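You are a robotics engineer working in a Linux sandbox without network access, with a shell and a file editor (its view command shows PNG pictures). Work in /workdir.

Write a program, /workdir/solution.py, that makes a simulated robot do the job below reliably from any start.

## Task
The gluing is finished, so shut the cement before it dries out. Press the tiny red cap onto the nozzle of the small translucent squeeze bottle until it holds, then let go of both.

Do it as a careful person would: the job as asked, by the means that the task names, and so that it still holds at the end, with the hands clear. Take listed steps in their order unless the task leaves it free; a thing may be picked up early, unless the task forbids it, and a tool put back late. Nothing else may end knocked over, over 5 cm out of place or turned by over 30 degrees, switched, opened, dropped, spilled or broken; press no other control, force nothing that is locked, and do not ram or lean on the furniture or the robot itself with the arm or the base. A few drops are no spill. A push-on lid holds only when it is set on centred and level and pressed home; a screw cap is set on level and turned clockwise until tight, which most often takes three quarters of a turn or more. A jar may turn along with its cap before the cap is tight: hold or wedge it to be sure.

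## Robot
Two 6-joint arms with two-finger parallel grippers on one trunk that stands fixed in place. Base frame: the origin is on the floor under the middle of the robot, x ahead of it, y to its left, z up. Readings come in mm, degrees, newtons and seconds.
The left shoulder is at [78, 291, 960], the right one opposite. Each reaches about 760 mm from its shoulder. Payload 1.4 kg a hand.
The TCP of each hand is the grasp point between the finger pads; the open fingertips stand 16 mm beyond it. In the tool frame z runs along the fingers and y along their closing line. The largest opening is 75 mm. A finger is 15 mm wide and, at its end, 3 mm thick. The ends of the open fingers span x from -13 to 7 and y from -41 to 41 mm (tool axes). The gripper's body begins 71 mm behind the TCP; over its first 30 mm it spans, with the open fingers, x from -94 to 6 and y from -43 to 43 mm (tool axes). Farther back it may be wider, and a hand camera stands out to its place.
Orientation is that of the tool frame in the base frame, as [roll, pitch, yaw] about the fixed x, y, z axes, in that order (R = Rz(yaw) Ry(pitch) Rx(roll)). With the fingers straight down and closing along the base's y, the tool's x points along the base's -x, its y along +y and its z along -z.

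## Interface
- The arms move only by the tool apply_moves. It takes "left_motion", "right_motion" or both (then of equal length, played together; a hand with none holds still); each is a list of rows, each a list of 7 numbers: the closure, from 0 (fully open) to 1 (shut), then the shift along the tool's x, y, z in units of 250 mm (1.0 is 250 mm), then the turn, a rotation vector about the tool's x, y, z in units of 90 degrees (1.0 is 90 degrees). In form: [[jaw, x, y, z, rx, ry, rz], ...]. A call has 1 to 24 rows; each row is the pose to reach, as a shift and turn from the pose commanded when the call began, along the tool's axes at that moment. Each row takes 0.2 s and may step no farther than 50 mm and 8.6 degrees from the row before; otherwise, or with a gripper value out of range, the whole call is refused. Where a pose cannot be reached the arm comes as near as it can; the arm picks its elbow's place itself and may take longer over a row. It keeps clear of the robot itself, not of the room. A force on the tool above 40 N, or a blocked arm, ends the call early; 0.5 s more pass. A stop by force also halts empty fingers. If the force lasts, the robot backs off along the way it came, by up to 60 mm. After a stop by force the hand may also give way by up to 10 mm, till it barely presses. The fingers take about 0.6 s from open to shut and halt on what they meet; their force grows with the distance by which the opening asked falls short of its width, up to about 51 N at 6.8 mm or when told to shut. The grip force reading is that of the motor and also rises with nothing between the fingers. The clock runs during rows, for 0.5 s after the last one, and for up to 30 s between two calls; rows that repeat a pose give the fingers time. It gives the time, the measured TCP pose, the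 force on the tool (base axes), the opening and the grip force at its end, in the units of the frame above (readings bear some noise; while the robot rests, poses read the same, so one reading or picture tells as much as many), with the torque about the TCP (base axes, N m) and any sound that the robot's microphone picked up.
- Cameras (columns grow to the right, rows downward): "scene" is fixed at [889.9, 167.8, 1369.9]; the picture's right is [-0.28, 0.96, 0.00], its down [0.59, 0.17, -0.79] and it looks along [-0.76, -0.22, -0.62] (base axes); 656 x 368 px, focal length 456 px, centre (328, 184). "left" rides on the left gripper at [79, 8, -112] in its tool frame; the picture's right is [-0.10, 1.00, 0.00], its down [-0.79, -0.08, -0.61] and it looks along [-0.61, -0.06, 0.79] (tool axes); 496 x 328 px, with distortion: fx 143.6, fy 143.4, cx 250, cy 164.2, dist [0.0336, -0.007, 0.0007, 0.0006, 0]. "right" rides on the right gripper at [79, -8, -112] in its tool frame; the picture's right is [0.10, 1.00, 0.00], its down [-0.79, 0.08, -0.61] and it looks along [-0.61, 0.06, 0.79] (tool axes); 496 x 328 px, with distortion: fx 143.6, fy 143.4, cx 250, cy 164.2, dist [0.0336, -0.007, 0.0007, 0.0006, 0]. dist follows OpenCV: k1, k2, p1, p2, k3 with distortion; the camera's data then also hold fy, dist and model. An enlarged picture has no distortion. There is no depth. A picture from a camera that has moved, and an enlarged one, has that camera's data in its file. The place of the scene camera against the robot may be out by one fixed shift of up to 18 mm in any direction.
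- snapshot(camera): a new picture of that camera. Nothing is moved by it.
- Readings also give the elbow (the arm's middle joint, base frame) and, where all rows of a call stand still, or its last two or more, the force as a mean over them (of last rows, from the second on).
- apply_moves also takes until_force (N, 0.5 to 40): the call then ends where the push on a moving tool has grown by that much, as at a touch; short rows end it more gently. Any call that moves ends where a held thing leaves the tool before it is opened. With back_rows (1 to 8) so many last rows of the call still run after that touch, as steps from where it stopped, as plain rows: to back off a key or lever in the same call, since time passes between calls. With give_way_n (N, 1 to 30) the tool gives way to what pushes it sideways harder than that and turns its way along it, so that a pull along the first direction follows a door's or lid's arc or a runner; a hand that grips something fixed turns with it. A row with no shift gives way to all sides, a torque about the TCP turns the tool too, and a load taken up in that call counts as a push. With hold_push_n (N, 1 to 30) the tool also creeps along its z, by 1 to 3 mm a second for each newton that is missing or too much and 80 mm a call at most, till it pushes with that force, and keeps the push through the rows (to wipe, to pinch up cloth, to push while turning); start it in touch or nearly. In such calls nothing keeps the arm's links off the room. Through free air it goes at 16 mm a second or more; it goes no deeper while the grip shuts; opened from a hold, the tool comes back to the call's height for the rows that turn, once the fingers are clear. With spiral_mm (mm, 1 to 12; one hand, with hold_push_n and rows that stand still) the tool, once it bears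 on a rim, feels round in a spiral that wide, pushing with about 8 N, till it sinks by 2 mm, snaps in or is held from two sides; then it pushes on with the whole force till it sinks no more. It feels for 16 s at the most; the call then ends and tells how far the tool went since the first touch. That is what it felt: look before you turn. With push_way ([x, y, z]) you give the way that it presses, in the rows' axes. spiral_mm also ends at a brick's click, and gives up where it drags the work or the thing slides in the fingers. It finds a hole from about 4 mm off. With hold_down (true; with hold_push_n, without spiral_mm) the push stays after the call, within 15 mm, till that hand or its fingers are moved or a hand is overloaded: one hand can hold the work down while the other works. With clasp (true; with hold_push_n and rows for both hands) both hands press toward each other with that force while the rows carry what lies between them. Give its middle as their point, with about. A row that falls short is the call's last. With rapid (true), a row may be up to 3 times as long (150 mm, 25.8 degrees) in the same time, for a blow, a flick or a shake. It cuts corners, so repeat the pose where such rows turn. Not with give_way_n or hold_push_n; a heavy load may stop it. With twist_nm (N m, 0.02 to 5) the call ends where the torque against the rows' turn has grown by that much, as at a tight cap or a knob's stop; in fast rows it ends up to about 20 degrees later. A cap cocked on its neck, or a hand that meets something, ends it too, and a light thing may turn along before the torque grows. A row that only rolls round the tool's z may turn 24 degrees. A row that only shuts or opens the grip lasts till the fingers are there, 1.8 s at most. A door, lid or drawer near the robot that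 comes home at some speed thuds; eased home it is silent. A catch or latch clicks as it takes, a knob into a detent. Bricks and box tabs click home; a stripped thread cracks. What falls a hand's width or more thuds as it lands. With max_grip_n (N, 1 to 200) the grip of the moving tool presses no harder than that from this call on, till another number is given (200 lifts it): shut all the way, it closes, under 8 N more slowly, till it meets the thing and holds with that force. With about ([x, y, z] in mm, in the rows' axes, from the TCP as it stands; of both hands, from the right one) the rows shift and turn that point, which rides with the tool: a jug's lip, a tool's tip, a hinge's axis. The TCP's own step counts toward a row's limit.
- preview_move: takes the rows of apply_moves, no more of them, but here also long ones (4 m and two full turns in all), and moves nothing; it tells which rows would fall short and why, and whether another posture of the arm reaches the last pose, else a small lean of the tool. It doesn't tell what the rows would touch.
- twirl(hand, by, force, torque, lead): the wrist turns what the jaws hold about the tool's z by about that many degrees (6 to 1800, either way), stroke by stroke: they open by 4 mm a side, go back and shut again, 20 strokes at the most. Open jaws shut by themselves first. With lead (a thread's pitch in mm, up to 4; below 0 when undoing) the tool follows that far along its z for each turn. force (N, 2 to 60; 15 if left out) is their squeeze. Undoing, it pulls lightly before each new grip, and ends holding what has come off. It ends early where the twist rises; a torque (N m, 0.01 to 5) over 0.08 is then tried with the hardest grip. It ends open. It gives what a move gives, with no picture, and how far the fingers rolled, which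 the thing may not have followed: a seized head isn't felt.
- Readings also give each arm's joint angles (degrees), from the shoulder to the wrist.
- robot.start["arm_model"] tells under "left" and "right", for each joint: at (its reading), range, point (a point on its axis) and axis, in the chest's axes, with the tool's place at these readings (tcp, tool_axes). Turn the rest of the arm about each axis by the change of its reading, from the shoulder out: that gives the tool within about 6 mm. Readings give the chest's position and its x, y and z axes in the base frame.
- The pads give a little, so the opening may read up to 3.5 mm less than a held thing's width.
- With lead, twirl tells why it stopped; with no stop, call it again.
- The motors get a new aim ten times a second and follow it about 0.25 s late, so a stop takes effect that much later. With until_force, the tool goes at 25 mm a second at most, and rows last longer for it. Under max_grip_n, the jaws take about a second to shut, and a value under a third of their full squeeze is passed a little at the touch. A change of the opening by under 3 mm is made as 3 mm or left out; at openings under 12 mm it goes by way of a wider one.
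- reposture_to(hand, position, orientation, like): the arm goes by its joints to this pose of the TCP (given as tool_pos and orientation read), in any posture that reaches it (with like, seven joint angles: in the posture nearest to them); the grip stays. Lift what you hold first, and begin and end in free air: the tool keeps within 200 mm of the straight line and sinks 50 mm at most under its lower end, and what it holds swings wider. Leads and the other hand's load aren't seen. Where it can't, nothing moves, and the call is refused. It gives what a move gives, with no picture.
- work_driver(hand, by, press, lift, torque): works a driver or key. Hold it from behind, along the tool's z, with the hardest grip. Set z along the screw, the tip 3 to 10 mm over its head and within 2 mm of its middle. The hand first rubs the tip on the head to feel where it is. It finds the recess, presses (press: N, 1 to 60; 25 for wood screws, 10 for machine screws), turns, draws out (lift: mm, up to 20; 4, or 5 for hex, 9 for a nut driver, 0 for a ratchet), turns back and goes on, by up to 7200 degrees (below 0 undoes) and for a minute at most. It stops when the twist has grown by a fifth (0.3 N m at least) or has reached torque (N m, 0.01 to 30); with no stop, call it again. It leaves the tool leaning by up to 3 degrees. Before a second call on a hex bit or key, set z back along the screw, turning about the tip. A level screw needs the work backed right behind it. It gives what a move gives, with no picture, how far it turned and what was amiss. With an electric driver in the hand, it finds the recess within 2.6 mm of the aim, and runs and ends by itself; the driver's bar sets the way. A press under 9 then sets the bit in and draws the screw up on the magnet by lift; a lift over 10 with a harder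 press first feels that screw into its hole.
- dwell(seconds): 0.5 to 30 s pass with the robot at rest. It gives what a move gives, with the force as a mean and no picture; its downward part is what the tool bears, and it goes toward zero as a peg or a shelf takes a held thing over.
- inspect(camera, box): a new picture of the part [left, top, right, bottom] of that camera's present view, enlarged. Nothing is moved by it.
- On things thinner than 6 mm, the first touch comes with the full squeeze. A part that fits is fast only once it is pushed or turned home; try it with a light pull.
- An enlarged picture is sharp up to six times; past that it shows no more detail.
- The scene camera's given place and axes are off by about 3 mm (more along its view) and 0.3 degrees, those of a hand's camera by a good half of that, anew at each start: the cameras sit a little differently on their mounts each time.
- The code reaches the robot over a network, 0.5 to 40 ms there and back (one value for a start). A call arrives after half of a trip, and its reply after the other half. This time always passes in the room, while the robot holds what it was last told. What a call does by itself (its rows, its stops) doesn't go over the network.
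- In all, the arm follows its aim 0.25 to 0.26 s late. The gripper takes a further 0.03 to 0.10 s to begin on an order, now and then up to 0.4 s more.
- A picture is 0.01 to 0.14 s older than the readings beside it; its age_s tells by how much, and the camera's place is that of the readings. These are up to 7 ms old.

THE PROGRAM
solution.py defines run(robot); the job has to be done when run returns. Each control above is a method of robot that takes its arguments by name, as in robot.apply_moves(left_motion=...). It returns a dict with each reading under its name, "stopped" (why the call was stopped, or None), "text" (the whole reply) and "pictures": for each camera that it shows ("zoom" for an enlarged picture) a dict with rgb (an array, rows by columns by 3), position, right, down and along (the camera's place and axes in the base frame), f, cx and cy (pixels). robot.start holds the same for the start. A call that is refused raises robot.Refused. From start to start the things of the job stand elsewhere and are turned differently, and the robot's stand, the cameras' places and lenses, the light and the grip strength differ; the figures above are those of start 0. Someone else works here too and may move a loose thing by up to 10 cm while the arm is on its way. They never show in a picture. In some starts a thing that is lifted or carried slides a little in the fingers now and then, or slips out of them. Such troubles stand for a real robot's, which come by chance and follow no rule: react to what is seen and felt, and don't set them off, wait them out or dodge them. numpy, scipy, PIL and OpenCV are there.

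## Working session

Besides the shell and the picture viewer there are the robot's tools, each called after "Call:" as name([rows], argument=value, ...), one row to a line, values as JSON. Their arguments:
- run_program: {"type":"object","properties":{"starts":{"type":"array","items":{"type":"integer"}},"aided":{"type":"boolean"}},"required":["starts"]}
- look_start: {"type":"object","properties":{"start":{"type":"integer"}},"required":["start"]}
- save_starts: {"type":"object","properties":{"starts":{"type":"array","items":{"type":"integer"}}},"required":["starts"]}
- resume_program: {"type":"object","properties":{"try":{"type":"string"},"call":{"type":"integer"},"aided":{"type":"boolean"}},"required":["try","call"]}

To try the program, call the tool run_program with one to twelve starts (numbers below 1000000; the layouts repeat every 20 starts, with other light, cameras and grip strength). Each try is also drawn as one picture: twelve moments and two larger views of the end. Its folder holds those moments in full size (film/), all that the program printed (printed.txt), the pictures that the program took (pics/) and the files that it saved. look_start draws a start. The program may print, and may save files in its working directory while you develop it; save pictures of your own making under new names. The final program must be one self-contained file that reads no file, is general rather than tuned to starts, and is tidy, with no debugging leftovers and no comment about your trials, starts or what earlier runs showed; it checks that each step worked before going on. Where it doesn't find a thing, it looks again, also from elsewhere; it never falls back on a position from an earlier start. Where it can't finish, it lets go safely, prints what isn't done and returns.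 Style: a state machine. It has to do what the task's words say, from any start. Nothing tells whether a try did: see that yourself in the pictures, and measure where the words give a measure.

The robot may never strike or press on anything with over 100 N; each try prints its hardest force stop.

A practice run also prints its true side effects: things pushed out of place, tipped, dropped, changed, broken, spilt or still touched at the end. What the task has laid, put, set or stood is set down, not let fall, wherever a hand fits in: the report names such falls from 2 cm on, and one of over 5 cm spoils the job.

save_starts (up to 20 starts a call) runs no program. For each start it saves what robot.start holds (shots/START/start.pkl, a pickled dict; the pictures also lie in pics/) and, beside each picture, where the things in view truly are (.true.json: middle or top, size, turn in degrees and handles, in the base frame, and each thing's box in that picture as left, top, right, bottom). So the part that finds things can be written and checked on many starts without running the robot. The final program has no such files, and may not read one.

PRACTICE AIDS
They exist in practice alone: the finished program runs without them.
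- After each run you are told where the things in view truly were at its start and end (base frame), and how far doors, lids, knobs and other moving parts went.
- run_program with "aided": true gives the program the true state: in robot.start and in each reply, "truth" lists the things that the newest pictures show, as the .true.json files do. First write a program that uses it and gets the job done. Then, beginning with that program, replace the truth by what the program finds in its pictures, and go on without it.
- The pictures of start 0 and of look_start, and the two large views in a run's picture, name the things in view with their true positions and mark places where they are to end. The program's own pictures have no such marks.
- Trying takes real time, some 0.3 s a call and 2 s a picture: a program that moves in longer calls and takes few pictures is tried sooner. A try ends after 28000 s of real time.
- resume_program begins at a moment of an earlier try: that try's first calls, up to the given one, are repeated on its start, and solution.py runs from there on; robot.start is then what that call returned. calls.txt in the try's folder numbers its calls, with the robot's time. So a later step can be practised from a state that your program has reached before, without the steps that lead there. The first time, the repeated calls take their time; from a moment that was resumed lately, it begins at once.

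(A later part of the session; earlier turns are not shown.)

```bash
cd /workdir && cat dev/core.py | head -520
```

```text
import itertools

import cv2
import numpy as np
from scipy.ndimage import gaussian_filter1d
from scipy.spatial.transform import Rotation

UP = np.array([0.0, 0.0, 1.0])
TABLE_Z = 750.0
TRAVEL_Z = TABLE_Z + 140
RIM_HEIGHT = 20.0
WORK_AREA = np.array([500.0, 0.0, TABLE_Z])
GRIP_FORCE, HOVER, SEAT_DEPTH = 25.0, 5.0, 4.8
MOST_SETBACKS = 14

# Profiles of the two round things: (radius, height) in mm, from the foot up.
CAP = np.array([[0, 0], [4.54, 0], [4.54, 1.78], [3.95, 3.16], [3.34, 11.15], [2.59, 12.24], [0, 12.24]])
BOTTLE = np.array([[0, 0], [19.5, 0], [20.9, 1.2], [20.9, 44.5], [18.1, 52.2], [14.2, 56.1], [8.5, 59.5],
                   [9.5, 59.51], [9.5, 66.0], [8.3, 66.05], [3.5, 72.4], [2.4, 82.6], [0, 82.6]])
BOTTLE_HEIGHT = BOTTLE[-1, 1]
LYING_SLOPE, LYING_HEIGHT = 0.128, 4.7  # how a cap on its side slopes, and how high its mouth is then

# The arm: joint stiffness (N m / rad), and a detour (degrees) that brings every joint in from one side.
STIFFNESS = np.array([80.0, 80.0, 80.0, 10.0, 10.0, 10.0])
DETOUR = np.array([0.8, -2.5, 2.5, -3.0, 1.5, 1.5])
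TRAIL = np.array([0.23, -0.6, 0.55, -0.4, 0.35, 0.35])
LEAST_BEND = 27.0

# The hand in the tool's axes: the outline of an open finger, the fingertip's two corners, and
# balls (x, y, z, radius) that cover the nearly shut fingers, the body, the camera's strut and the camera.
OPENING = 75.0
FINGER = np.array([[0, 48.0, 0], [6.5, 40.2, 13.7], [6.6, 37.5, 14], [-3.2, 37.65, 16.4], [-22, 38.45, 1]])
CORNER, FAR_CORNER = np.array([6.5, 0, 14]), np.array([-3.2, 0, 16.4])
HAND = np.array([[x, side * y, z, radius] for side in (1, -1) for x, y, z, radius in (
    (1, 13, 9, 7), (-6, 15, -4, 13), (-12, 20, -24, 19), (-20, 24, -48, 27), (-18, 28, -85, 28), (-68, 28, -85, 30),
    (-44, 0, -130, 36), (5, 4, -122, 12), (30, 4, -122, 12), (55, 4, -122, 12), (88, 8, -120, 22))])


class Setback(Exception):
    """A step didn't work out."""


def unit(v):
    v = np.asarray(v, float)
    return v / np.linalg.norm(v, axis=-1, keepdims=True)


def turn(rotvec):
    return Rotation.from_rotvec(rotvec).as_matrix()


def turn_between(a, b):
    """The smallest rotation that takes direction a to direction b."""
    c = np.cross(a, b)
    s = np.linalg.norm(c)
    return turn(c / s * np.arctan2(s, np.dot(a, b))) if s > 1e-9 else np.eye(3)


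def angle_between(a, b):
    return np.degrees(np.arccos(np.clip(np.dot(unit(a), unit(b)), -1, 1)))


def eased(rows):
    """Shares of a way, one for each of at least so many rows, that gather and lose speed gently."""
    return list((1 - np.cos(np.linspace(0, np.pi, int(rows) + 2)[1:])) / 2)


def heading_vector(heading):
    return np.array([np.cos(np.radians(heading)), np.sin(np.radians(heading)), 0.0])


def heading_of(v):
    return np.degrees(np.arctan2(v[1], v[0]))


def hand_axes(heading, lean):
    """Tool axes with a level closing line and the fingers leaning from straight down toward heading."""
    return turn(UP * np.radians(heading)) @ turn([0, -np.radians(lean), 0]) @ np.diag([-1.0, 1.0, -1.0])


class View:
    """One picture with its camera's geometry."""

    def __init__(self, picture, position, axes):
        self.rgb = picture["rgb"].astype(np.float32)
        self.position, self.axes = np.array(position, float), axes
        self.f = np.array([picture["f"], picture.get("fy", picture["f"])])
        self.centre = np.array([picture["cx"], picture["cy"]]) - 0.5
        self.dist = picture.get("dist")
        self.size = np.array(self.rgb.shape[1::-1])

    def project(self, points):
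        d = (np.asarray(points, float) - self.position) @ self.axes.T
        depth = np.maximum(d[..., 2], 1.0)
        x, y = d[..., 0] / depth, d[..., 1] / depth
        if self.dist is not None:
            k1, k2, p1, p2, k3 = self.dist
            r2 = np.minimum(x * x + y * y, 5.0)
            k = 1 + r2 * (k1 + r2 * (k2 + r2 * k3))
            x, y = x * k + 2 * p1 * x * y + p2 * (r2 + 2 * x * x), y * k + p1 * (r2 + 2 * y * y) + 2 * p2 * x * y
        return np.stack([x, y], -1) * self.f + self.centre

    def ray(self, pixel):
        xy = (np.asarray(pixel, float) - self.centre) / self.f
        if self.dist is not None:
            xy = cv2.undistortPoints(xy.reshape(-1, 1, 2), np.eye(3), np.array(self.dist, float)).reshape(xy.shape)
        return unit(np.concatenate([xy, np.ones(xy.shape[:-1] + (1,))], -1) @ self.axes)

    def depth(self, points):
        return (np.asarray(points, float) - self.position) @ self.axes[2]

    def scale(self, point):
        """Pixels per mm at that point."""
        return self.f[0] / self.depth(point)

    def at_depth(self, pixel, point):
        """The place seen at pixel that lies as deep in the view as point."""
        ray = self.ray(pixel)
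        return self.position + ray * self.depth(point) / (ray @ self.axes[2])

    def at_height(self, pixel, z):
        ray = self.ray(pixel)
        return self.position + ray * ((z - self.position[2]) / np.minimum(ray[..., 2:], -1e-3))

    def shows(self, pixels, margin=0):
        return ((pixels >= margin) & (pixels <= self.size - 1 - margin)).all(-1)

    def redness(self):
        return np.log((self.rgb[..., 0] + 10) / (self.rgb[..., 1] + 10))

    def blueness(self):
        return np.log((self.rgb[..., 2] + 15) / (self.rgb[..., 0] + 15))

    def brightness(self):
        return np.log(self.rgb[..., :2].mean(-1) + 10)


def sample(image, pixels):
    """The image's values at any array of pixels."""
    count = pixels.size // 2
    grid = np.resize(pixels.astype(np.float32), (count // 1024 + 1, 1024, 2))
    values = cv2.remap(image, grid, None, cv2.INTER_LINEAR, borderMode=cv2.BORDER_REPLICATE)
    return values.reshape(-1, *image.shape[2:])[:count].reshape(pixels.shape[:-1] + image.shape[2:])


class Camera:
    """The scene camera, or the one that rides on an arm."""

    def __init__(self, robot, name, arm=None):
        self.robot, self.name, self.arm = robot, name, arm
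        self.first = robot.start["pictures"][name]
        self.position = np.array(self.first["position"], float)
        self.axes = np.array([self.first[k] for k in ("right", "down", "along")], float)
        if arm:
            p, R = arm.pose()
            self.position, self.axes = R.T @ (self.position - p), self.axes @ R

    def view(self, picture):
        if self.arm is None:
            return View(picture, self.position, self.axes)
        p, R = self.arm.pose()
        return View(picture, p + R @ self.position, self.axes @ R.T)

    def look(self):
        self.last = self.view(self.robot.snapshot(camera=self.name)["pictures"][self.name])
        keepview(self.last)  #D
        return self.last

    def zoom(self, point, span):
        """An enlarged view, about span mm high, around point; None if the camera doesn't face it."""
        whole = self.view(self.first)
        pixel = whole.project(point)
        if whole.depth(point) < 20 or not whole.shows(pixel, -8):
            return None
        height = span * whole.f[0] * np.linalg.norm(point - whole.position) / whole.depth(point) ** 2
        box = np.round(whole.size * np.clip(height / whole.size[1], 1 / 8, 1)).astype(int)
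        corner = np.clip(np.round(pixel - box / 2).astype(int), 0, whole.size - box)
        reply = self.robot.inspect(camera=self.name, box=[int(v) for v in (*corner, *(corner + box))])
        self.last = self.view(reply["pictures"]["zoom"])
        keepview(self.last)  #D
        return self.last


def outline(profile, foot, axis, eye, step):
    """Silhouette of a round body as seen from eye: points, their normals and their heights."""
    to_eye = eye - foot
    eye_z = to_eye @ axis
    eye_r = max(np.linalg.norm(to_eye - eye_z * axis), 1e-6)
    ex = (to_eye - eye_z * axis) / eye_r
    ey = np.cross(axis, ex)
    edges = np.diff(profile, axis=0)
    slope = np.arctan2(-edges[:, 0], edges[:, 1])
    rows = []
    for i, edge in enumerate(edges):
        if abs(np.cos(slope[i])) > 1e-3:
            n = max(1, int(np.linalg.norm(edge) / step))
            r, z = (profile[i] + ((np.arange(n) + 0.5) / n)[:, None] * edge).T
            cosine = (r + np.tan(slope[i]) * (z - eye_z)) / eye_r
            for side in (1, -1):
                rows.append(np.c_[r, z, side * np.arccos(np.clip(cosine, -1, 1)), np.full(n, slope[i])][abs(cosine) < 1])
        if i + 1 < len(edges) and slope[i + 1] > slope[i]:
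            r, z = profile[i + 1]
            n = max(8, int(2 * np.pi * r / step))
            phi = ((np.arange(n) + 0.5) / n * 2 - 1) * np.pi
            tilt = np.arctan((eye_r * np.cos(phi) - r) / (z - eye_z + 1e-9))
            rows.append(np.c_[np.full(n, r), np.full(n, z), phi, tilt][(tilt > slope[i]) & (tilt < slope[i + 1])])
    r, z, phi, tilt = np.vstack(rows).T
    outward = np.cos(phi)[:, None] * ex + np.sin(phi)[:, None] * ey
    points = foot + r[:, None] * outward + z[:, None] * axis
    normals = np.cos(tilt)[:, None] * outward + np.sin(tilt)[:, None] * axis
    reach = 2.2 * profile[:, 0].max() + 0.5 * profile[-1, 1]
    along = np.linspace(-reach, reach, 61)[None, :, None] * unit(points - eye)[:, None]
    probe = (points + normals * 0.01 * profile[:, 0].max() - foot)[:, None] + along
    probe_z = probe @ axis
    probe_r = np.sqrt(np.maximum((probe ** 2).sum(-1) - probe_z ** 2, 0))
    free = ~(probe_r < np.interp(probe_z, profile[1:-1, 1], profile[1:-1, 0], left=0, right=0)).any(1)
    return points[free], normals[free], z[free]


class Body:
    """Pose of a round body, with the share of its silhouette that a picture confirmed."""

    def __init__(self, profile, foot, axis=UP, match=0.0):
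        self.profile, self.foot, self.axis, self.match = profile, np.array(foot, float), unit(axis), match

    @property
    def top(self):
        return self.foot + self.axis * self.profile[-1, 1]

    @property
    def middle(self):
        return (self.foot + self.top) / 2

    def moved(self, shift, rotation=np.eye(3)):
        return Body(self.profile, rotation @ self.foot + shift, rotation @ self.axis, self.match)

    def shifted(self, view, pixels, match):
        """The body moved across the view by so many pixels."""
        shift = view.at_depth(view.project(self.middle) + pixels, self.middle) - self.middle
        return Body(self.profile, self.foot + shift, self.axis, match)

    def outline(self, view, spacing=2.0):
        points, normals, heights = outline(self.profile, self.foot, self.axis, view.position,
                                           spacing / view.scale(self.middle))
        return points, normals, heights, view.project(points), unit((normals @ view.axes.T)[:, :2])


def fit_silhouette(view, body, edge_strength, floor, widths, roll_sd=0.1, pitch_sd=0.1, range_sd=10.0, keep=None, pin=None):
    """Moves body till its silhouette lies on the picture's edges, searching widths (pixels) in turn.

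    The sd's tell how far it may roll in the picture, pitch toward the camera (radians) and shift along the sight (mm)."""
    start = body
    for width in widths:
        points, normals, heights, pixels, across = body.outline(view)
        use = view.shows(pixels, 3) & (True if keep is None else keep(points, heights))
        if use.sum() < 12:
            return Body(body.profile, body.foot, body.axis)
        points, normals, heights, pixels, across = (a[use] for a in (points, normals, heights, pixels, across))
        steps = np.arange(-width - 3, width + 3.01, 0.5)
        strength = edge_strength(pixels[:, None] + steps[None, :, None] * across[:, None], heights)[:, 4:-4]
        steps = steps[4:-4]
        best = (strength * (1 - 0.3 * (steps / (width + 1)) ** 2))[:, 1:-1].argmax(1) + 1
        before, peak, after = (strength[np.arange(len(best)), best + k] for k in (-1, 0, 1))
        offset = steps[best] + 0.25 * np.clip((before - after) / np.minimum(before - 2 * peak + after, -1e-9), -1, 1)
        gain = view.scale(points) / np.linalg.norm((normals @ view.axes.T)[:, :2], axis=1)
        pivot = body.middle
        rows = np.c_[normals, np.cross(points - pivot, normals)] * gain[:, None]
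        sight = unit(pivot - view.position)
        aside = unit(np.cross(body.axis, sight))
        turns = np.array([np.cross(aside, body.axis) / roll_sd, aside / pitch_sd, body.axis * 100])
        prior = np.vstack([np.r_[sight, 0, 0, 0] / range_sd, np.c_[np.zeros((3, 3)), turns]])
        wanted = np.r_[(start.middle - pivot) @ sight / range_sd, turns @ np.cross(body.axis, start.axis)]
        if pin is not None:
            ways = np.cross(view.ray(pin), view.axes[:2])
            firm = 4 * view.scale(body.top)
            prior = np.vstack([prior, np.c_[ways, np.cross(body.top - pivot, ways)] * firm])
            wanted = np.r_[wanted, ways @ (view.position - body.top) * firm]
        found, change = peak > floor, np.zeros(6)
        for spread in (0.6 * width, 0.3 * width, 0.2 * width):
            weight = found / (1 + ((offset - rows @ change) / max(spread, 0.5)) ** 2) ** 2
            change = np.linalg.solve(rows.T @ (rows * weight[:, None]) + prior.T @ prior + 1e-3 * np.eye(6),
                                     rows.T @ (weight * offset) + prior.T @ wanted)
        match = np.mean(found & (abs(offset - rows @ change) < 1.2))
        axis = turn(change[3:]) @ body.axis
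        body = Body(body.profile, pivot + change[:3] - axis * body.profile[-1, 1] / 2, axis, match)
    return body


def fit_cap(view, cap, widths=(8, 5, 3, 2, 2), shaded=False, **options):
    """Fits the cap's silhouette. Between the fingers it is shaded, and there its hue tells more than its colour."""
    red, green = view.rgb[..., 0], view.rgb[..., 1]
    colour, hue, bright = red - green * min(np.median(red / (green + 1)), 1.3), view.redness(), view.brightness()

    def edge_strength(pixels, heights):
        share = sample(colour, pixels)
        share /= np.maximum(share.max(1, keepdims=True), 20)
        slopes = [gaussian_filter1d(a, 2.0, axis=1, order=1) for a in (share, sample(hue, pixels), sample(bright, pixels))]
        heights = heights[:, None] * shaded
        return np.where(heights < 3, -slopes[0], -slopes[1]) + np.where(heights > 11.5, abs(slopes[2]), 0)

    return fit_silhouette(view, cap, edge_strength, 0.03, widths, **options)


def fit_bottle(view, bottle, reach=(3, 2.5, 1.5, 1, 0.7), **options):
    """Fits the bottle's silhouette, searching so many mm in turn. Its edge shows as a change of shade or of tint."""
    blue, bright = view.blueness(), view.brightness()

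    def edge_strength(pixels, heights):
        tint = gaussian_filter1d(sample(blue, pixels), 2.0, axis=1, order=1)
        shade = gaussian_filter1d(sample(bright, pixels), 1.6, axis=1, order=1)
        return np.hypot(shade, 3 * np.minimum(tint, 0))

    widths = np.maximum(np.array(reach) * view.scale(bottle.middle), 2)
    return fit_silhouette(view, bottle, edge_strength, 0.006, widths, **options)


def bore_contrast(view, tip, axis):
    """For each pixel, how much darker a nozzle's bore there is than its rim: at the least, and in the mean."""
    first = unit(np.cross(axis, [1.0, 0.3, 0.1]))
    spread = np.c_[view.project(tip + first), view.project(tip + np.cross(axis, first))] - view.project(tip)[:, None]
    half = int(np.ceil(2.6 * np.linalg.norm(spread, axis=1).max())) + 1
    fine = (np.arange((2 * half + 1) * 4) + 0.5) / 4 - half - 0.5
    face = np.stack(np.meshgrid(fine, fine), -1) @ np.linalg.pinv(spread).T
    radius, angle = np.linalg.norm(face, axis=-1), np.arctan2(face[..., 1], face[..., 0])
    bright = view.brightness()

    def mean_over(mask):
        kernel = cv2.resize(mask.astype(np.float32), (2 * half + 1,) * 2, interpolation=cv2.INTER_AREA)
        return cv2.filter2D(bright, -1, kernel / max(kernel.sum(), 1e-6))

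    bore = mean_over(radius < 1.25)
    rim = [mean_over((radius > 1.6) & (radius < 2.3) & (np.cos(angle - k * np.pi / 3) > 0.866)) for k in range(6)]
    return np.min(rim, 0) - bore, np.mean(rim, 0) - bore


def find_bore(view, tip, axis, within):
    """The pixel of the nozzle's bore, no farther than within mm from where tip shows, and its contrast."""
    least, mean = bore_contrast(view, tip, axis)
    grid = np.stack(np.meshgrid(*map(np.arange, view.size)), -1)
    near = np.linalg.norm(grid - view.project(tip), axis=-1) < within * view.scale(tip)
    score = np.where(near & view.shows(grid, 4), least + mean, -1.0)
    peak = np.array(np.unravel_index(score.argmax(), score.shape))[::-1]
    close = np.linalg.norm(grid - peak, axis=-1) < 1.2 * view.scale(tip) + 1
    weight = np.maximum(mean - 0.7 * mean[peak[1], peak[0]], 0) * close + 1e-9 * close
    return (grid * weight[..., None]).sum((0, 1)) / weight.sum(), score.max() / 2


def spot_bottles(view, around, within, step):
    """Places on the table where a bluish body of the bottle's shape stands, the best first."""
    ticks = np.arange(-within, within + 0.1, step)
    feet = around + np.stack(np.meshgrid(ticks, ticks, [0]), -1)[:, :, 0]
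    near = unit((view.position - feet) * [1, 1, 0])
    across = np.cross(UP, near)
    blur = max(0.6, 1.2 * view.scale(around))
    blue = cv2.GaussianBlur(view.blueness(), (0, 0), blur)
    bright = cv2.GaussianBlur(view.brightness(), (0, 0), blur)

    def at(image, ahead, aside, up):
        return sample(image, view.project(feet + ahead * near + aside * across + up * UP))

    pairs = [((0, 16 * s, z), (0, 26 * s, z)) for s in (1, -1) for z in (6, 18, 30, 42)]
    pairs += [((15 * c, 15 * s, 2), (27 * c, 27 * s, 0)) for c, s in ((1, 0), (0.7, 0.7), (0.7, -0.7))]
    rim = np.mean([np.clip((at(blue, *a) - at(blue, *b)) / 0.06, -1, 1) for a, b in pairs], 0)
    collar = np.clip((at(bright, 0, 0, 67) - at(bright, 15, 0, 20)) / 0.2, -1, 1)
    score = np.where(view.shows(view.project(feet + 30 * UP)) & (view.depth(feet) > 50), 0.75 * rim + 0.25 * collar, -1)
    score = cv2.GaussianBlur(score, (0, 0), 2.0 / step)
    peaks = (score == cv2.dilate(score, np.ones((int(15 / step) * 2 + 1,) * 2))) & (score > 0.3)
    order = np.argsort(-score[peaks])
    return list(zip(feet[peaks][order], score[peaks][order]))


def shift_grid(reach, step):
    ticks = np.arange(-reach, reach + 0.1, step)
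    return np.stack(np.meshgrid(ticks, ticks), -1).reshape(-1, 1, 2)


def spot_outline(view, body, within, rough=False):
    """The body shifted across the view, by up to within mm, to where the picture's edges best run along its outline.

    A rough guess is also tried nearer and farther, and rolled about the line of sight."""
    scale, tensor = view.scale(body.middle), 0
    for channel in (view.brightness(), 2 * view.blueness()):
        down, right = np.gradient(cv2.GaussianBlur(channel, (0, 0), max(0.8, 0.4 * scale)) * scale)
        tensor = tensor + np.stack([right ** 2 - down ** 2, 2 * right * down, right ** 2 + down ** 2], -1)
    tensor = cv2.GaussianBlur(tensor, (0, 0), 0.6 * scale)
    direction = tensor[..., :2] / (tensor[..., 2:] + 0.012 ** 2)
    shifts = shift_grid(within * scale, min(1, within / 15) * scale)
    sight, spots = body.middle - view.position, []
    steps = round(within / np.linalg.norm(sight) / 0.06) if rough else 0
    for farther, roll in itertools.product(0.06 * np.arange(-steps, steps + 1), (-0.07, 0, 0.07) if rough else (0,)):
        axis = turn(unit(sight) * roll) @ body.axis
        trial = Body(body.profile, body.middle + farther * sight - axis * body.profile[-1, 1] / 2, axis)
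        pixels, across = trial.outline(view, 2.5 * scale)[3:]
        wanted = np.c_[across[:, 0] ** 2 - across[:, 1] ** 2, 2 * across.prod(1)]
        shown = view.shows(pixels + shifts)
        score = ((sample(direction, pixels + shifts) * wanted).sum(-1) * shown).sum(1)
        score /= np.maximum(shown.sum(1), max(view.shows(pixels).sum(), 20))
        spots.append(trial.shifted(view, shifts[score.argmax(), 0], score.max()))
    return max(spots, key=lambda spot: spot.match)


def spot_cap(view, cap, within, keep=None):
    """The cap shifted across the view, by up to within mm, to where its outline best encloses red."""
    points, _, heights, pixels, across = cap.outline(view, spacing=3.0)
    use = slice(None) if keep is None else keep(points, heights)
    scale = view.scale(cap.middle)
    red = cv2.GaussianBlur(view.redness(), (0, 0), 0.8)
    shifts = shift_grid(within * scale, 1.0)
    step = max(1.2, 0.35 * scale) * across[use]
    inner, outer = (sample(red, pixels[use] + shifts + s * step) for s in (-1, 1))
    score = (np.clip((inner - outer) / 0.5, 0, 1) * (inner > 0.4) - np.clip((outer - 0.45) / 0.3, 0, 1)).mean(1)
    return cap.shifted(view, shifts[score.argmax(), 0], score.max())


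def spot_tray(view):
    """The outline, at the height of its rim, of the yellow tray; None if it doesn't show."""
    yellow = ((view.blueness() < -0.6) & (abs(view.redness()) < 0.3)).astype(np.uint8)
    patches = cv2.findContours(yellow, cv2.RETR_EXTERNAL, cv2.CHAIN_APPROX_SIMPLE)[0]
    hulls = [cv2.convexHull(view.at_height(patch[:, 0], TABLE_Z + RIM_HEIGHT)[:, :2].astype(np.float32)) for patch in patches]
    return max((hull for hull in hulls if 60 ** 2 < cv2.contourArea(hull) < 320 ** 2), key=cv2.contourArea, default=None)


def spot_fingers(view, p, R):
    """How far the open fingertips truly show from where they should, in the tool's axes; None if unclear."""
    bright = cv2.GaussianBlur(view.brightness(), (0, 0), 0.8)
    share = np.linspace(0.05, 0.95, 10)[:, None, None]
    edge = (FINGER[:-1] + share * np.diff(FINGER, axis=0)).transpose(1, 0, 2)
    shifts = shift_grid(7 * view.scale(p), 0.15 * view.scale(p))
    rows, moved = [], []
    for mirror in (1, -1):
        pixels = view.project(p + (edge * [1, mirror, 1]) @ R.T)
        across = np.repeat(unit((pixels[:, -1] - pixels[:, 0]) @ [[0, mirror], [-mirror, 0]]), len(share), axis=0)
        inner, outer = (sample(bright, pixels.reshape(-1, 2) + shifts + s * across) for s in (-1.2, 1.2))
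        score = np.tanh((outer - inner) / 0.6).mean(1)
        if score.max() < 0.2:
            return None
        tip = p + R @ (CORNER + [0, mirror * OPENING / 2, 0])
        rows.append((view.project(tip + R.T) - view.project(tip)).T)
        moved.append(np.average(shifts[:, 0], axis=0, weights=np.maximum(score - 0.85 * score.max(), 0)))
    offset, misfit = np.linalg.lstsq(np.vstack(rows), np.concatenate(moved), rcond=None)[:2]
    return offset if misfit[0] < view.scale(p) ** 2 and np.linalg.norm(offset) < 8 else None


class Senses:
    """The latest readings of both arms, and whether a snap has been heard."""

    def __init__(self, start):
        self.readings, self.snap = start, False

    def note(self, reply):
        self.readings = reply
        self.snap |= any(line.startswith("heard") and "snap" in line for line in reply["text"].splitlines())
        return reply


class Arm:
    """One arm, with its kinematics and the pose last commanded."""

    def __init__(self, robot, senses, side):
        self.robot, self.senses, self.side = robot, senses, side
        model = robot.start["arm_model"][side]
        self.joints = [i for i, axis in enumerate(model["axis"]) if np.linalg.norm(axis) > 0.5]
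        chest, chest_axes = np.array(robot.start["chest position"]), np.array(robot.start["chest axes"])
        self.home = np.array(model["at"])[self.joints]
        self.limits = np.array(model["range"])[self.joints]
        self.points = np.array(model["point"])[self.joints] @ chest_axes + chest
        self.axes = unit(np.array(model["axis"])[self.joints] @ chest_axes)
        self.tcp = np.array(model["tcp"]) @ chest_axes + chest
        self.tool = Rotation.from_matrix((np.array(model["tool_axes"]) @ chest_axes).T).as_matrix()
        self.aim, self.gap, self.sags = self.home.copy(), OPENING, []
        self.camera = Camera(robot, side, self)

    def reading(self, name):
        return np.array(self.senses.readings[f"{self.side}_{name}"], float)

    def pose(self):
        return self.reading("tool_pos"), Rotation.from_euler("xyz", self.reading("orientation"), degrees=True).as_matrix()

    def angles(self):
        read = self.reading("joint angles")[self.joints]
        solved = self.solve(*self.pose(), read, margin=-5)
        return read if solved is None else solved

    def chain(self, q):
        """Tool position and axes, joint points and joint axes at the angles q."""
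        R, t, points, axes = np.eye(3), np.zeros(3), [], []
        for point, axis, step in zip(self.points, self.axes, turn(self.axes * np.radians(q - self.home)[:, None])):
            points.append(R @ point + t)
            axes.append(R @ axis)
            R, t = R @ step, t + R @ (point - step @ point)
        return R @ self.tcp + t, R @ self.tool, np.array(points), np.array(axes)

    def solve(self, p, R, seed=None, margin=2.0):
        """Joint angles for a tool pose, or None if it is out of reach."""
        q = np.array(self.aim if seed is None else seed, float)
        for _ in range(40):
            at, axes, points, joint_axes = self.chain(q)
            error = np.r_[p - at, 200 * Rotation.from_matrix(R @ axes.T).as_rotvec()]
            if np.linalg.norm(error) < 0.03:
                return q
            J = np.vstack([np.cross(joint_axes, at - points).T, 200 * joint_axes.T])
            step = np.degrees(np.linalg.solve(J.T @ J + 20 * np.eye(6), J.T @ error))
            new = np.clip(q + step * min(1, 20 / abs(step).max()), self.limits[:, 0] + margin, self.limits[:, 1] - margin)
            if abs(new - q).max() < 1e-3:
                break
            q = new
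        return None

    def bearing(self, point):
        return heading_of(point - self.points[0])

    def balls(self, q):
        """Centres and radii of balls that cover the arm and its hand at the angles q."""
        p, R, points, _ = self.chain(q)
        links = np.vstack([np.linspace(a, b, 6) for a, b in zip(points[1:-1], points[2:])])
        return np.vstack([links, p + HAND[:, :3] @ R.T]), np.r_[np.full(len(links), 45.0), HAND[:, 3]]

    def play(self, path, **options):
        """Runs through a list of joint angles, one row each."""
        for first in range(0, len(path), 24):
```

```bash
cd /workdir && sed -n 520,610p dev/core.py; cat dev/dbg2.py
```

```text
        for first in range(0, len(path), 24):
            part = path[first:first + 24]
            p0, R0 = self.chain(self.aim)[:2]
            rows = []
            for q in part:
                p, R = self.chain(q)[:2]
                rotation = Rotation.from_matrix(R0.T @ R).as_rotvec(degrees=True)
                rows.append([float(v) for v in (1 - self.gap / OPENING, *(R0.T @ (p - p0) / 250), *(rotation / 90))])
            reply = self.senses.note(self.robot.apply_moves(**{self.side + "_motion": rows}, **options))
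            self.aim = np.array(part[-1])
            log(st(self), snd(reply), [l for l in reply["text"].splitlines() if "out of reach" in l] or "")  #D
            if reply["stopped"] or "out of reach" in reply["text"]:
                self.hold_still()
                raise Setback(f"the {self.side} arm stopped short")

    def hold_still(self):
        """Makes the pose that the arm has got to the commanded one."""
        self.aim = self.angles()
        position, orientation, like = (self.reading(name).tolist() for name in ("tool_pos", "orientation", "joint angles"))
        self.senses.note(self.robot.reposture_to(hand=self.side, position=position, orientation=orientation, like=like))
        log("still", st(self))  #D

    def rows_for(self, path):
        """How many rows it takes to go along a path of joint angles without setting the soft arm swinging."""
        poses = [self.chain(q)[:2] for q in path]
        steps = [max(np.linalg.norm(b[0] - a[0]) / 40, Rotation.from_matrix(a[1].T @ b[1]).magnitude() / 0.12)
                 for a, b in zip(poses, poses[1:])]
        return max(*steps, abs(np.diff(path, axis=0)).max() / 4.5) * len(steps) * np.pi / 2

    def ramp(self, q, pace=1.0):
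        """Rows that go straight by the joints to the angles q."""
        rows = self.rows_for(np.linspace(self.aim, q, 9)) / pace
        return [self.aim + share * (q - self.aim) for share in eased(rows)]

    def need(self, p, R, seed=None):
        q = self.solve(p, R, seed)
        if q is None:
            raise Setback(f"a pose is out of the {self.side} arm's reach")
        return q

    def move(self, q):
        self.sags = []
        for stop in np.linspace(self.aim, q, len(self.ramp(q)) // 20 + 2)[1:]:
            self.play(self.ramp(stop) + [stop] * 2)

    def glide(self, p, R, least_rows=0):
        """Moves the tool along a straight line."""
        p0, R0 = self.chain(self.aim)[:2]
        spin = Rotation.from_matrix(R @ R0.T).as_rotvec()

        def path(shares):
            angles = [self.aim]
            for share in shares:
                angles.append(self.need(p0 + share * (p - p0), turn(share * spin) @ R0, angles[-1]))
            return angles

        self.sags = []
        rows = max(1.3 * self.rows_for(path(np.linspace(0.1, 1, 10))), least_rows)
        self.play(path(eased(rows) + [1, 1])[1:])

    def rise(self, z):
        """Lifts the tool to that height, drawing it in where the arm is too short to go straight up."""
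        p, R = self.chain(self.aim)[:2]
        inward = -heading_vector(self.bearing(p))
        goals = (p + (z - p[2]) * (UP + slant * inward) for slant in (0, 0.1, 0.2, 0.35, 0.5))
        if p[2] < z - 1:
            self.glide(next((goal for goal in goals if self.reaches(goal, R) is not None), p + (z - p[2]) * UP), R)

    def reaches(self, p, R):
        """Joint angles for a pose that leaves every joint some play, else None."""
        seed = np.array([self.bearing(p), 55, 60, 40, 90, 0])
        q = self.solve(p, R, seed, margin=5.0)
        return q if q is not None and q[2] > LEAST_BEND else None

    def settle(self, p, R):
        """Comes to rest at a pose with every joint arriving from the same side, allowing for the sag seen there."""
        p = p + (np.mean(self.sags[-4:], axis=0) if self.sags else 0)
        q = self.need(p, R)
        if q[2] < LEAST_BEND:
            raise Setback(f"the {self.side} arm would be too stretched to be steady")
        near = q - TRAIL
        self.play(self.ramp(near + DETOUR, 0.5) + [near + DETOUR * k for k in (1, 0.7, 0.4, 0.15, 0, 0)] + [q, q])
        self.sags.append(p - self.pose()[0])
        log("   elbow", q[2], self.angles()[2])  #D

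    def grip(self, gap, force=200):
        self.gap = gap
        self.play([self.aim] * 2, max_grip_n=force)
import pickle, time
np.set_printoptions(precision=2, suppress=True, linewidth=200, legacy='1.25')
LOG=open('log.txt','w')
def log(*a): print(*[round(float(x),2) if isinstance(x,(float,np.floating)) else x for x in a],file=LOG,flush=True)
def tr(r):
    return ' '.join(f"{t['name'][:3]}{t['centre']}t{t['tilt']}" for t in r.get('truth',[]) if 'cement' in t['name'] and 'dish' not in t['name'])
def st(a): return f"  > {a.side} t={a.senses.readings['time']} p={a.reading('tool_pos')} F={a.reading('contact_force')} gap={a.reading('finger_gap')} gf={a.reading('gripper_force')} {tr(a.senses.readings)}"
def snd(r):
    return [l for l in r['text'].split('\n') if not l.startswith(('left','right','chest','time','truth'))] or ''
def bd(b): return 'None' if b is None else f"{b.foot} tilt{np.degrees(np.arcsin(b.axis[:2]))} m={b.match:.2f}"
VIEWS=[]
def keepview(v):
    d=dict(v.__dict__); d.pop('rgb'); VIEWS.append(d); pickle.dump(VIEWS,open('views.pkl','wb')); log('    pic',len(VIEWS)-1); return v
```

```bash
cd /workdir && sed -n 1,330p dev/job.py
```

```text
def red_patches(view, place):
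    """Middles of the red patches that have about the cap's size; place tells where a pixel's thing is."""
    red = (cv2.GaussianBlur(view.redness(), (0, 0), 0.7) > 0.45).astype(np.uint8)
    _, _, stats, centres = cv2.connectedComponentsWithStats(red)
    middles = [place(centre) for centre in centres[1:]]
    return [p for p, area in zip(middles, stats[1:, 4]) if 12 < area / view.scale(p) ** 2 < 260]


def lying(cap):
    return cap.axis[2] < 0.5


def lying_axis(heading):
    """The axis of a cap on its side whose mouth points that way."""
    return -unit(heading_vector(heading) + LYING_SLOPE * UP)


def fit_resting_cap(view, middle, axis):
    """The cap fitted from that pose. Its match is marked down as far as it couldn't rest the way it came out."""
    cap = fit_cap(view, Body(CAP, middle - axis * CAP[-1, 1] / 2, axis), roll_sd=0.07, pitch_sd=0.07, range_sd=20)
    cap.match -= max(abs(angle_between(cap.axis, UP) - angle_between(axis, UP)) - 9, 0) / 40
    return cap


def measure_cap(camera, guess, within):
    """The cap within so many mm of guess, standing or lying, from an enlarged picture; None if there is none."""
    view = camera.zoom(guess.middle, 2 * within + 20)
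    if view is None:
        return None
    middles = red_patches(view, lambda pixel: view.at_depth(pixel, guess.middle))
    for middle in sorted(middles, key=lambda p: np.linalg.norm(p - guess.middle))[:3]:
        cap = fit_resting_cap(view, middle, guess.axis)
        if cap.match < 0.85:
            others = [fit_resting_cap(view, middle, axis) for axis in (UP, *map(lying_axis, range(0, 360, 30)))]
            cap = max(cap, *others, key=lambda fit: fit.match)
        log("   cap", camera.name, bd(cap))  #D
        if cap.match > 0.6 and abs(view.depth(cap.middle) / view.depth(middle) - 1) < 0.2:
            return cap
    return None


def pinned_to_bore(view, bottle, **options):
    """The bottle fitted again with its tip on the nozzle's dark bore, if that shows."""
    bore, contrast = find_bore(view, bottle.top, bottle.axis, 1.8)
    log("      bore", contrast, (bore - view.project(bottle.top)) / view.scale(bottle.top))  #D
    return fit_bottle(view, bottle, (1, 0.7), pin=bore, **options) if contrast > 0.12 else bottle


def measure_bottle(camera, guess, within, least_match=0.55):
    """The bottle within so many mm of guess, from an enlarged picture; None if there is none."""
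    view = camera.zoom(guess.middle + 4 * UP, 2 * within + 90)
    if view is None:
        return None
    spot = spot_outline(view, guess, within, rough=True)
    bottle = fit_bottle(view, spot, range_sd=15)
    log("   bottle", camera.name, spot.match, bd(bottle))  #D
    if spot.match < 0.45 or bottle.match < least_match or angle_between(bottle.axis, UP) > 12:
        return None
    return pinned_to_bore(view, bottle)


def track_bottle(view, bottle, bare):
    """The bottle in a close view of its head, where it may have shifted a little, and how well it shows."""
    upright = dict(roll_sd=0.001, pitch_sd=0.001, range_sd=0.05)
    spot = spot_outline(view, bottle, 8)
    bottle = fit_bottle(view, spot, (1.2, 0.8, 0.5), **upright)
    log("   track", spot.match, bd(bottle))  #D
    return pinned_to_bore(view, bottle, **upright) if bare else bottle, spot.match


def seated(bottle):
    """The cap as it sits on that bottle."""
    return Body(CAP, bottle.top - SEAT_DEPTH * bottle.axis, bottle.axis)


def shows_capped(camera, guess):
    """Whether that camera shows the cap down on the nozzle of the bottle that stands near guess."""
    bottle = measure_bottle(camera, guess, 35)
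    cap = bottle and measure_cap(camera, seated(bottle), 10)
    if cap is None or lying(cap):
        return False
    view, home = camera.last, seated(bottle).foot
    log("verify", np.linalg.norm(view.at_depth(view.project(cap.foot), home) - home))  #D
    return np.linalg.norm(view.at_depth(view.project(cap.foot), home) - home) < 3.5


def on_table(body, eye=None):
    """The body at rest on the table: straight below where it was seen, or along the sight from eye."""
    z, axis = (TABLE_Z + LYING_HEIGHT, lying_axis(heading_of(-body.axis))) if lying(body) else (TABLE_Z, UP)
    foot = body.foot if eye is None else eye + (body.foot - eye) * (z - eye[2]) / (body.foot[2] - eye[2])
    return Body(body.profile, [foot[0], foot[1], z], axis, body.match)


def room_from_bottle(bottle, centres, radii):
    """The least distance between some balls and the bottle."""
    if bottle is None:
        return np.inf
    off = centres - bottle.foot
    r, z = np.hypot(off[:, 0], off[:, 1]), off[:, 2]
    return min((np.hypot(np.maximum(r - radius, 0), np.maximum(z - height, 0)) - radii).min()
               for radius, height in ((21, 54), (10, 70), (4, BOTTLE_HEIGHT)))


def room_from_tray(tray, centres, radii):
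    """The least distance between some balls and the tray."""
    if tray is None:
        return np.inf
    aside = np.maximum([-cv2.pointPolygonTest(tray, (float(x), float(y)), True) for x, y in centres[:, :2]], 0)
    return (np.hypot(aside, np.maximum(centres[:, 2] - TABLE_Z - RIM_HEIGHT, 0)) - radii).min()


def grasp_point(cap, R):
    """The TCP's place for taking a standing cap just above its flare, or a lying one with its mouth left free."""
    if not lying(cap):
        return cap.foot + 3.8 * cap.axis - unit(R[:, 2] * [1, 1, 0]) - R @ CORNER
    lower, upper = sorted((R @ CORNER, R @ FAR_CORNER), key=lambda corner: corner[2])
    return cap.foot + (6.5 - 1.5 * np.sign((upper - lower) @ cap.axis)) * cap.axis - 2.9 * UP - lower


def above(arm, p, height=None):
    """A place on the slanting way by which the tool comes down to p: so high over it, or at travelling height."""
    return p + (TRAVEL_Z - p[2] if height is None else height) * (UP - 0.3 * heading_vector(arm.bearing(p)))


def strain(q):
    """A cost for joint angles that stretch the arm out, or for a pose that has none."""
    return 12 if q is None else max(50 - q[2], 0) / 4


def flare(points, heights):
    """Picks the part of the cap's outline that stands out of the fingers."""
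    return heights < 7


class Job:
    """The states of the job. Each does one step, checks it and returns the next state, or raises a Setback."""

    def __init__(self, robot):
        self.scene = Camera(robot, "scene")
        self.senses = Senses(robot.start)
        self.arms = [Arm(robot, self.senses, side) for side in ("right", "left")]
        self.worker, self.watcher = self.arms
        self.cap = self.bottle = None       # where they rest
        self.tray = None                    # its outline
        self.heading = self.lean = None     # how the worker takes the cap
        self.held = None                    # the cap in the worker's tool axes
        self.seen = self.watched = None     # the bottle as the worker's and the watcher's camera place it
        self.hover = None                   # the worker's joint angles over the nozzle, while the cap is down on it
        self.height = None                  # how high the cap hovers over the nozzle
        self.patience = 0                   # how many more setbacks the present hold is worth
        self.done = False
        self.calibrated, self.grasps_tried, self.watches = set(), [], 0

    # Finding the things.

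    def park(self, arm):
        q = arm.need(arm.points[0] + [200, 0, 80], hand_axes(0, 0), arm.home)
        if abs(q - arm.aim).max() > 1:
            arm.rise(TRAVEL_Z)
            arm.move(q)

    def travel(self, arm, p, R):
        """Goes up and over to a high pose, by way of the parking place if the hand would dip near the bottle."""
        arm.rise(TRAVEL_Z)
        q = arm.reaches(p, R)
        q = arm.need(p, R) if q is None else q
        if min(room_from_bottle(self.bottle, *arm.balls(at)) for at in np.linspace(arm.aim, q, 12)) < 15:
            log("VIA PARK")  #D
            self.park(arm)
        arm.move(q)

    def overlook(self, arm, point):
        """Turns the hand's camera on a point of the table from some way off."""
        heading = arm.bearing(point)
        distance = np.clip(np.linalg.norm((point - arm.points[0])[:2]) - 170, 230, 480)
        p = arm.points[0] * [1, 1, 0] + distance * heading_vector(heading) + (TRAVEL_Z + 20) * UP
        self.travel(arm, p, hand_axes(heading, 20))

    def lookouts(self):
        """Cameras to search with, each brought into place when its turn comes."""
        for arm in self.arms:
            self.park(arm)
        yield self.scene
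        for arm, side in zip(self.arms, (-1, 1)):
            for ahead, aside in ((80, 50), (-80, -50), (150, -100), (0, 180)):
                self.overlook(arm, WORK_AREA + [ahead, side * aside, 0])
                yield arm.camera
            self.park(arm)

    def find_bottle(self, camera, view):
        for foot, _ in spot_bottles(view, WORK_AREA, 350, 4)[:3]:
            bottle = measure_bottle(camera, Body(BOTTLE, foot), 25, least_match=0.7)
            if bottle:
                return on_table(bottle, view.position if camera is self.scene else None)
        return None

    def find_cap(self, camera, view):
        if self.bottle and shows_capped(camera, self.bottle):
            return seated(self.bottle)
        middles = red_patches(view, lambda pixel: view.at_height(pixel, TABLE_Z + 6))
        middles = [p for p in middles if abs(p - WORK_AREA).max() < 350]
        for middle in sorted(middles, key=lambda p: np.linalg.norm(p - WORK_AREA))[:5]:
            cap = measure_cap(camera, Body(CAP, middle - 6 * UP), 15)
            if cap:
                return on_table(cap, view.position if camera is self.scene else None)
        return None

    def cap_on_nozzle(self):
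        return self.cap.foot[2] > self.bottle.middle[2]

    def survey(self):
        """Finds the bottle, and the cap unless it is in the hand, with one camera after another."""
        self.bottle = self.seen = self.watched = None
        for camera in self.lookouts():
            view = camera.look()
            self.tray = spot_tray(view) if self.tray is None else self.tray
            self.bottle = self.bottle or self.find_bottle(camera, view)
            if self.bottle and self.held:
                return self.carry
            self.cap = self.cap or (None if self.held else self.find_cap(camera, view))
            log("survey", bd(self.cap), bd(self.bottle))  #D
            if self.bottle and self.cap:
                self.done = self.senses.snap and self.cap_on_nozzle()
                return self.retire if self.done else self.plan
        print("The", "cap" if self.bottle else "bottle", "can't be found.")
        return self.give_up

    def check_bottle(self):
        """Makes sure that nobody has moved the bottle."""
        bottle = self.find_bottle(self.scene, self.scene.look())
        if bottle and np.linalg.norm(bottle.foot - self.bottle.foot) > 25:
            raise Setback("the bottle has been moved")

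    # Picking up the cap.

    def room_for(self, centres, radii):
        return min(room_from_bottle(self.bottle, centres, radii), room_from_tray(self.tray, centres, radii))

    def room_at(self, arm, p, R):
        """How much room the hand has on its way down to that pose; None if there is none or it is out of reach."""
        top = above(arm, p)
        way = np.vstack([p, np.linspace(p + 14 * UP, top, 5)])
        room = min(self.room_for(at + HAND[:, :3] @ R.T, HAND[:, 3]) for at in way)
        if room > -3 and all(arm.reaches(at, R) is not None for at in (p + 30 * UP, p, top)):
            return room
        return None

    def grasps(self, arm):
        """Headings and leans with which that hand might take the cap, and what each costs."""
        if lying(self.cap):
            # Only the two outermost leans leave the hand enough turn to stand the cap up.
            for reverse, best in ((0, (46, 52)), (180, (-30,))):
                for lean in (-30, -16, 0, 20, 34, 46, 52):
                    yield heading_of(-self.cap.axis) + reverse, lean, abs(lean - 25) / 10 + (0 if lean in best else 20)
            return
        # The arm sags more than it reads, so it may have to reach higher and farther than the nozzle.
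        bearing = arm.bearing(self.bottle.foot)
        beyond = self.bottle.top + 45 * UP + 15 * heading_vector(bearing)
        for lean in (22, 28, 34, 38, 42, 46, 49, 52):
            if arm.reaches(self.bottle.top + 25 * UP, hand_axes(bearing, lean)) is not None:
                cost = abs(lean - 35) / 5 + strain(arm.reaches(beyond, hand_axes(bearing, lean)))
                for swing in range(-70, 71, 10):
                    yield arm.bearing(self.cap.foot) + swing, lean, cost + abs(swing) / 12

    def plan(self):
        """Chooses an arm and a grasp that clear the bottle, see the cap, and reach it and the nozzle with ease."""
        options, self.senses.snap = [], False
        for index, arm in enumerate(self.arms):
            for heading, lean, cost in self.grasps(arm):
                R = hand_axes(heading, lean)
                p = grasp_point(self.cap, R)
                room = self.room_at(arm, p, R)
                sight = np.linspace(p + R @ arm.camera.position, self.cap.middle, 30)
                clear = np.inf if self.cap_on_nozzle() else 2.5 * self.room_for(sight, 3)
                if room is not None and clear > -3:
                    cost += 2 * index + strain(arm.reaches(p + 30 * UP, R)) + max(22 - min(room, clear), 0) ** 2 / 30
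                    cost += 5 * sum(tried[0] == index and abs(tried[1] - lean) < 8 for tried in self.grasps_tried)
                    options.append((cost, index, heading, lean))
        if not options or len(self.grasps_tried) > MOST_SETBACKS:
            print("No grasp is left that would bring the cap to the nozzle.")
            return self.give_up
        log("plan", np.array(min(options)))  #D
        _, index, self.heading, self.lean = min(options)
        self.grasps_tried.append((index, self.lean))
        self.worker, self.watcher = self.arms[index], self.arms[1 - index]
        return self.approach

    def calibrate(self, arm):
        """Finds where the hand's camera truly sits, from where the open fingertips show in it."""
        p, R = arm.pose()
        offset = spot_fingers(arm.camera.zoom(p + R @ CORNER, 75), p, R)
        log("fingers", offset)  #D
        if offset is not None:
            arm.camera.position = arm.camera.position - offset
            self.calibrated.add(arm.side)

    def sight_cap(self, guess, within):
        """The cap as the worker's camera places it, provided that it is still as the plan had it."""
        planned, cap = self.cap, measure_cap(self.worker.camera, guess, within)
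        if cap is None:
            self.cap = None
            raise Setback("the cap isn't where it was")
        if angle_between(cap.axis, planned.axis) > 22 or np.linalg.norm((cap.foot - planned.foot)[:2]) > 40:
            self.cap = on_table(cap)
            raise Setback("the cap rests otherwise than it seemed")
        return cap

    def approach(self):
        arm = self.worker
        self.watcher.gap, arm.gap = 0, OPENING
        self.park(self.watcher)
        self.overlook(arm, self.cap.foot)
        if arm.side not in self.calibrated:
            self.calibrate(arm)
        arm.gap = 22
        R = hand_axes(self.heading, self.lean)
        self.travel(arm, above(arm, grasp_point(self.cap, R)), R)
        self.cap = self.cap.moved(self.sight_cap(self.cap, 35).middle - self.cap.middle)
        self.check_bottle()
        return self.grasp

    def grasp(self):
        arm, R = self.worker, hand_axes(self.heading, self.lean)
        arm.glide(above(arm, grasp_point(self.cap, R), 35), R)
        cap = self.sight_cap(self.cap, 20)
        R = turn_between(R[:, 1], unit(R[:, 1] - cap.axis * (cap.axis @ R[:, 1]))) @ R
        for attempt in range(9):
            arm.settle(grasp_point(cap, R) + (0 if attempt else 14) * UP, R)
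            cap = self.sight_cap(cap, 12)
            p, R_now = arm.pose()
```

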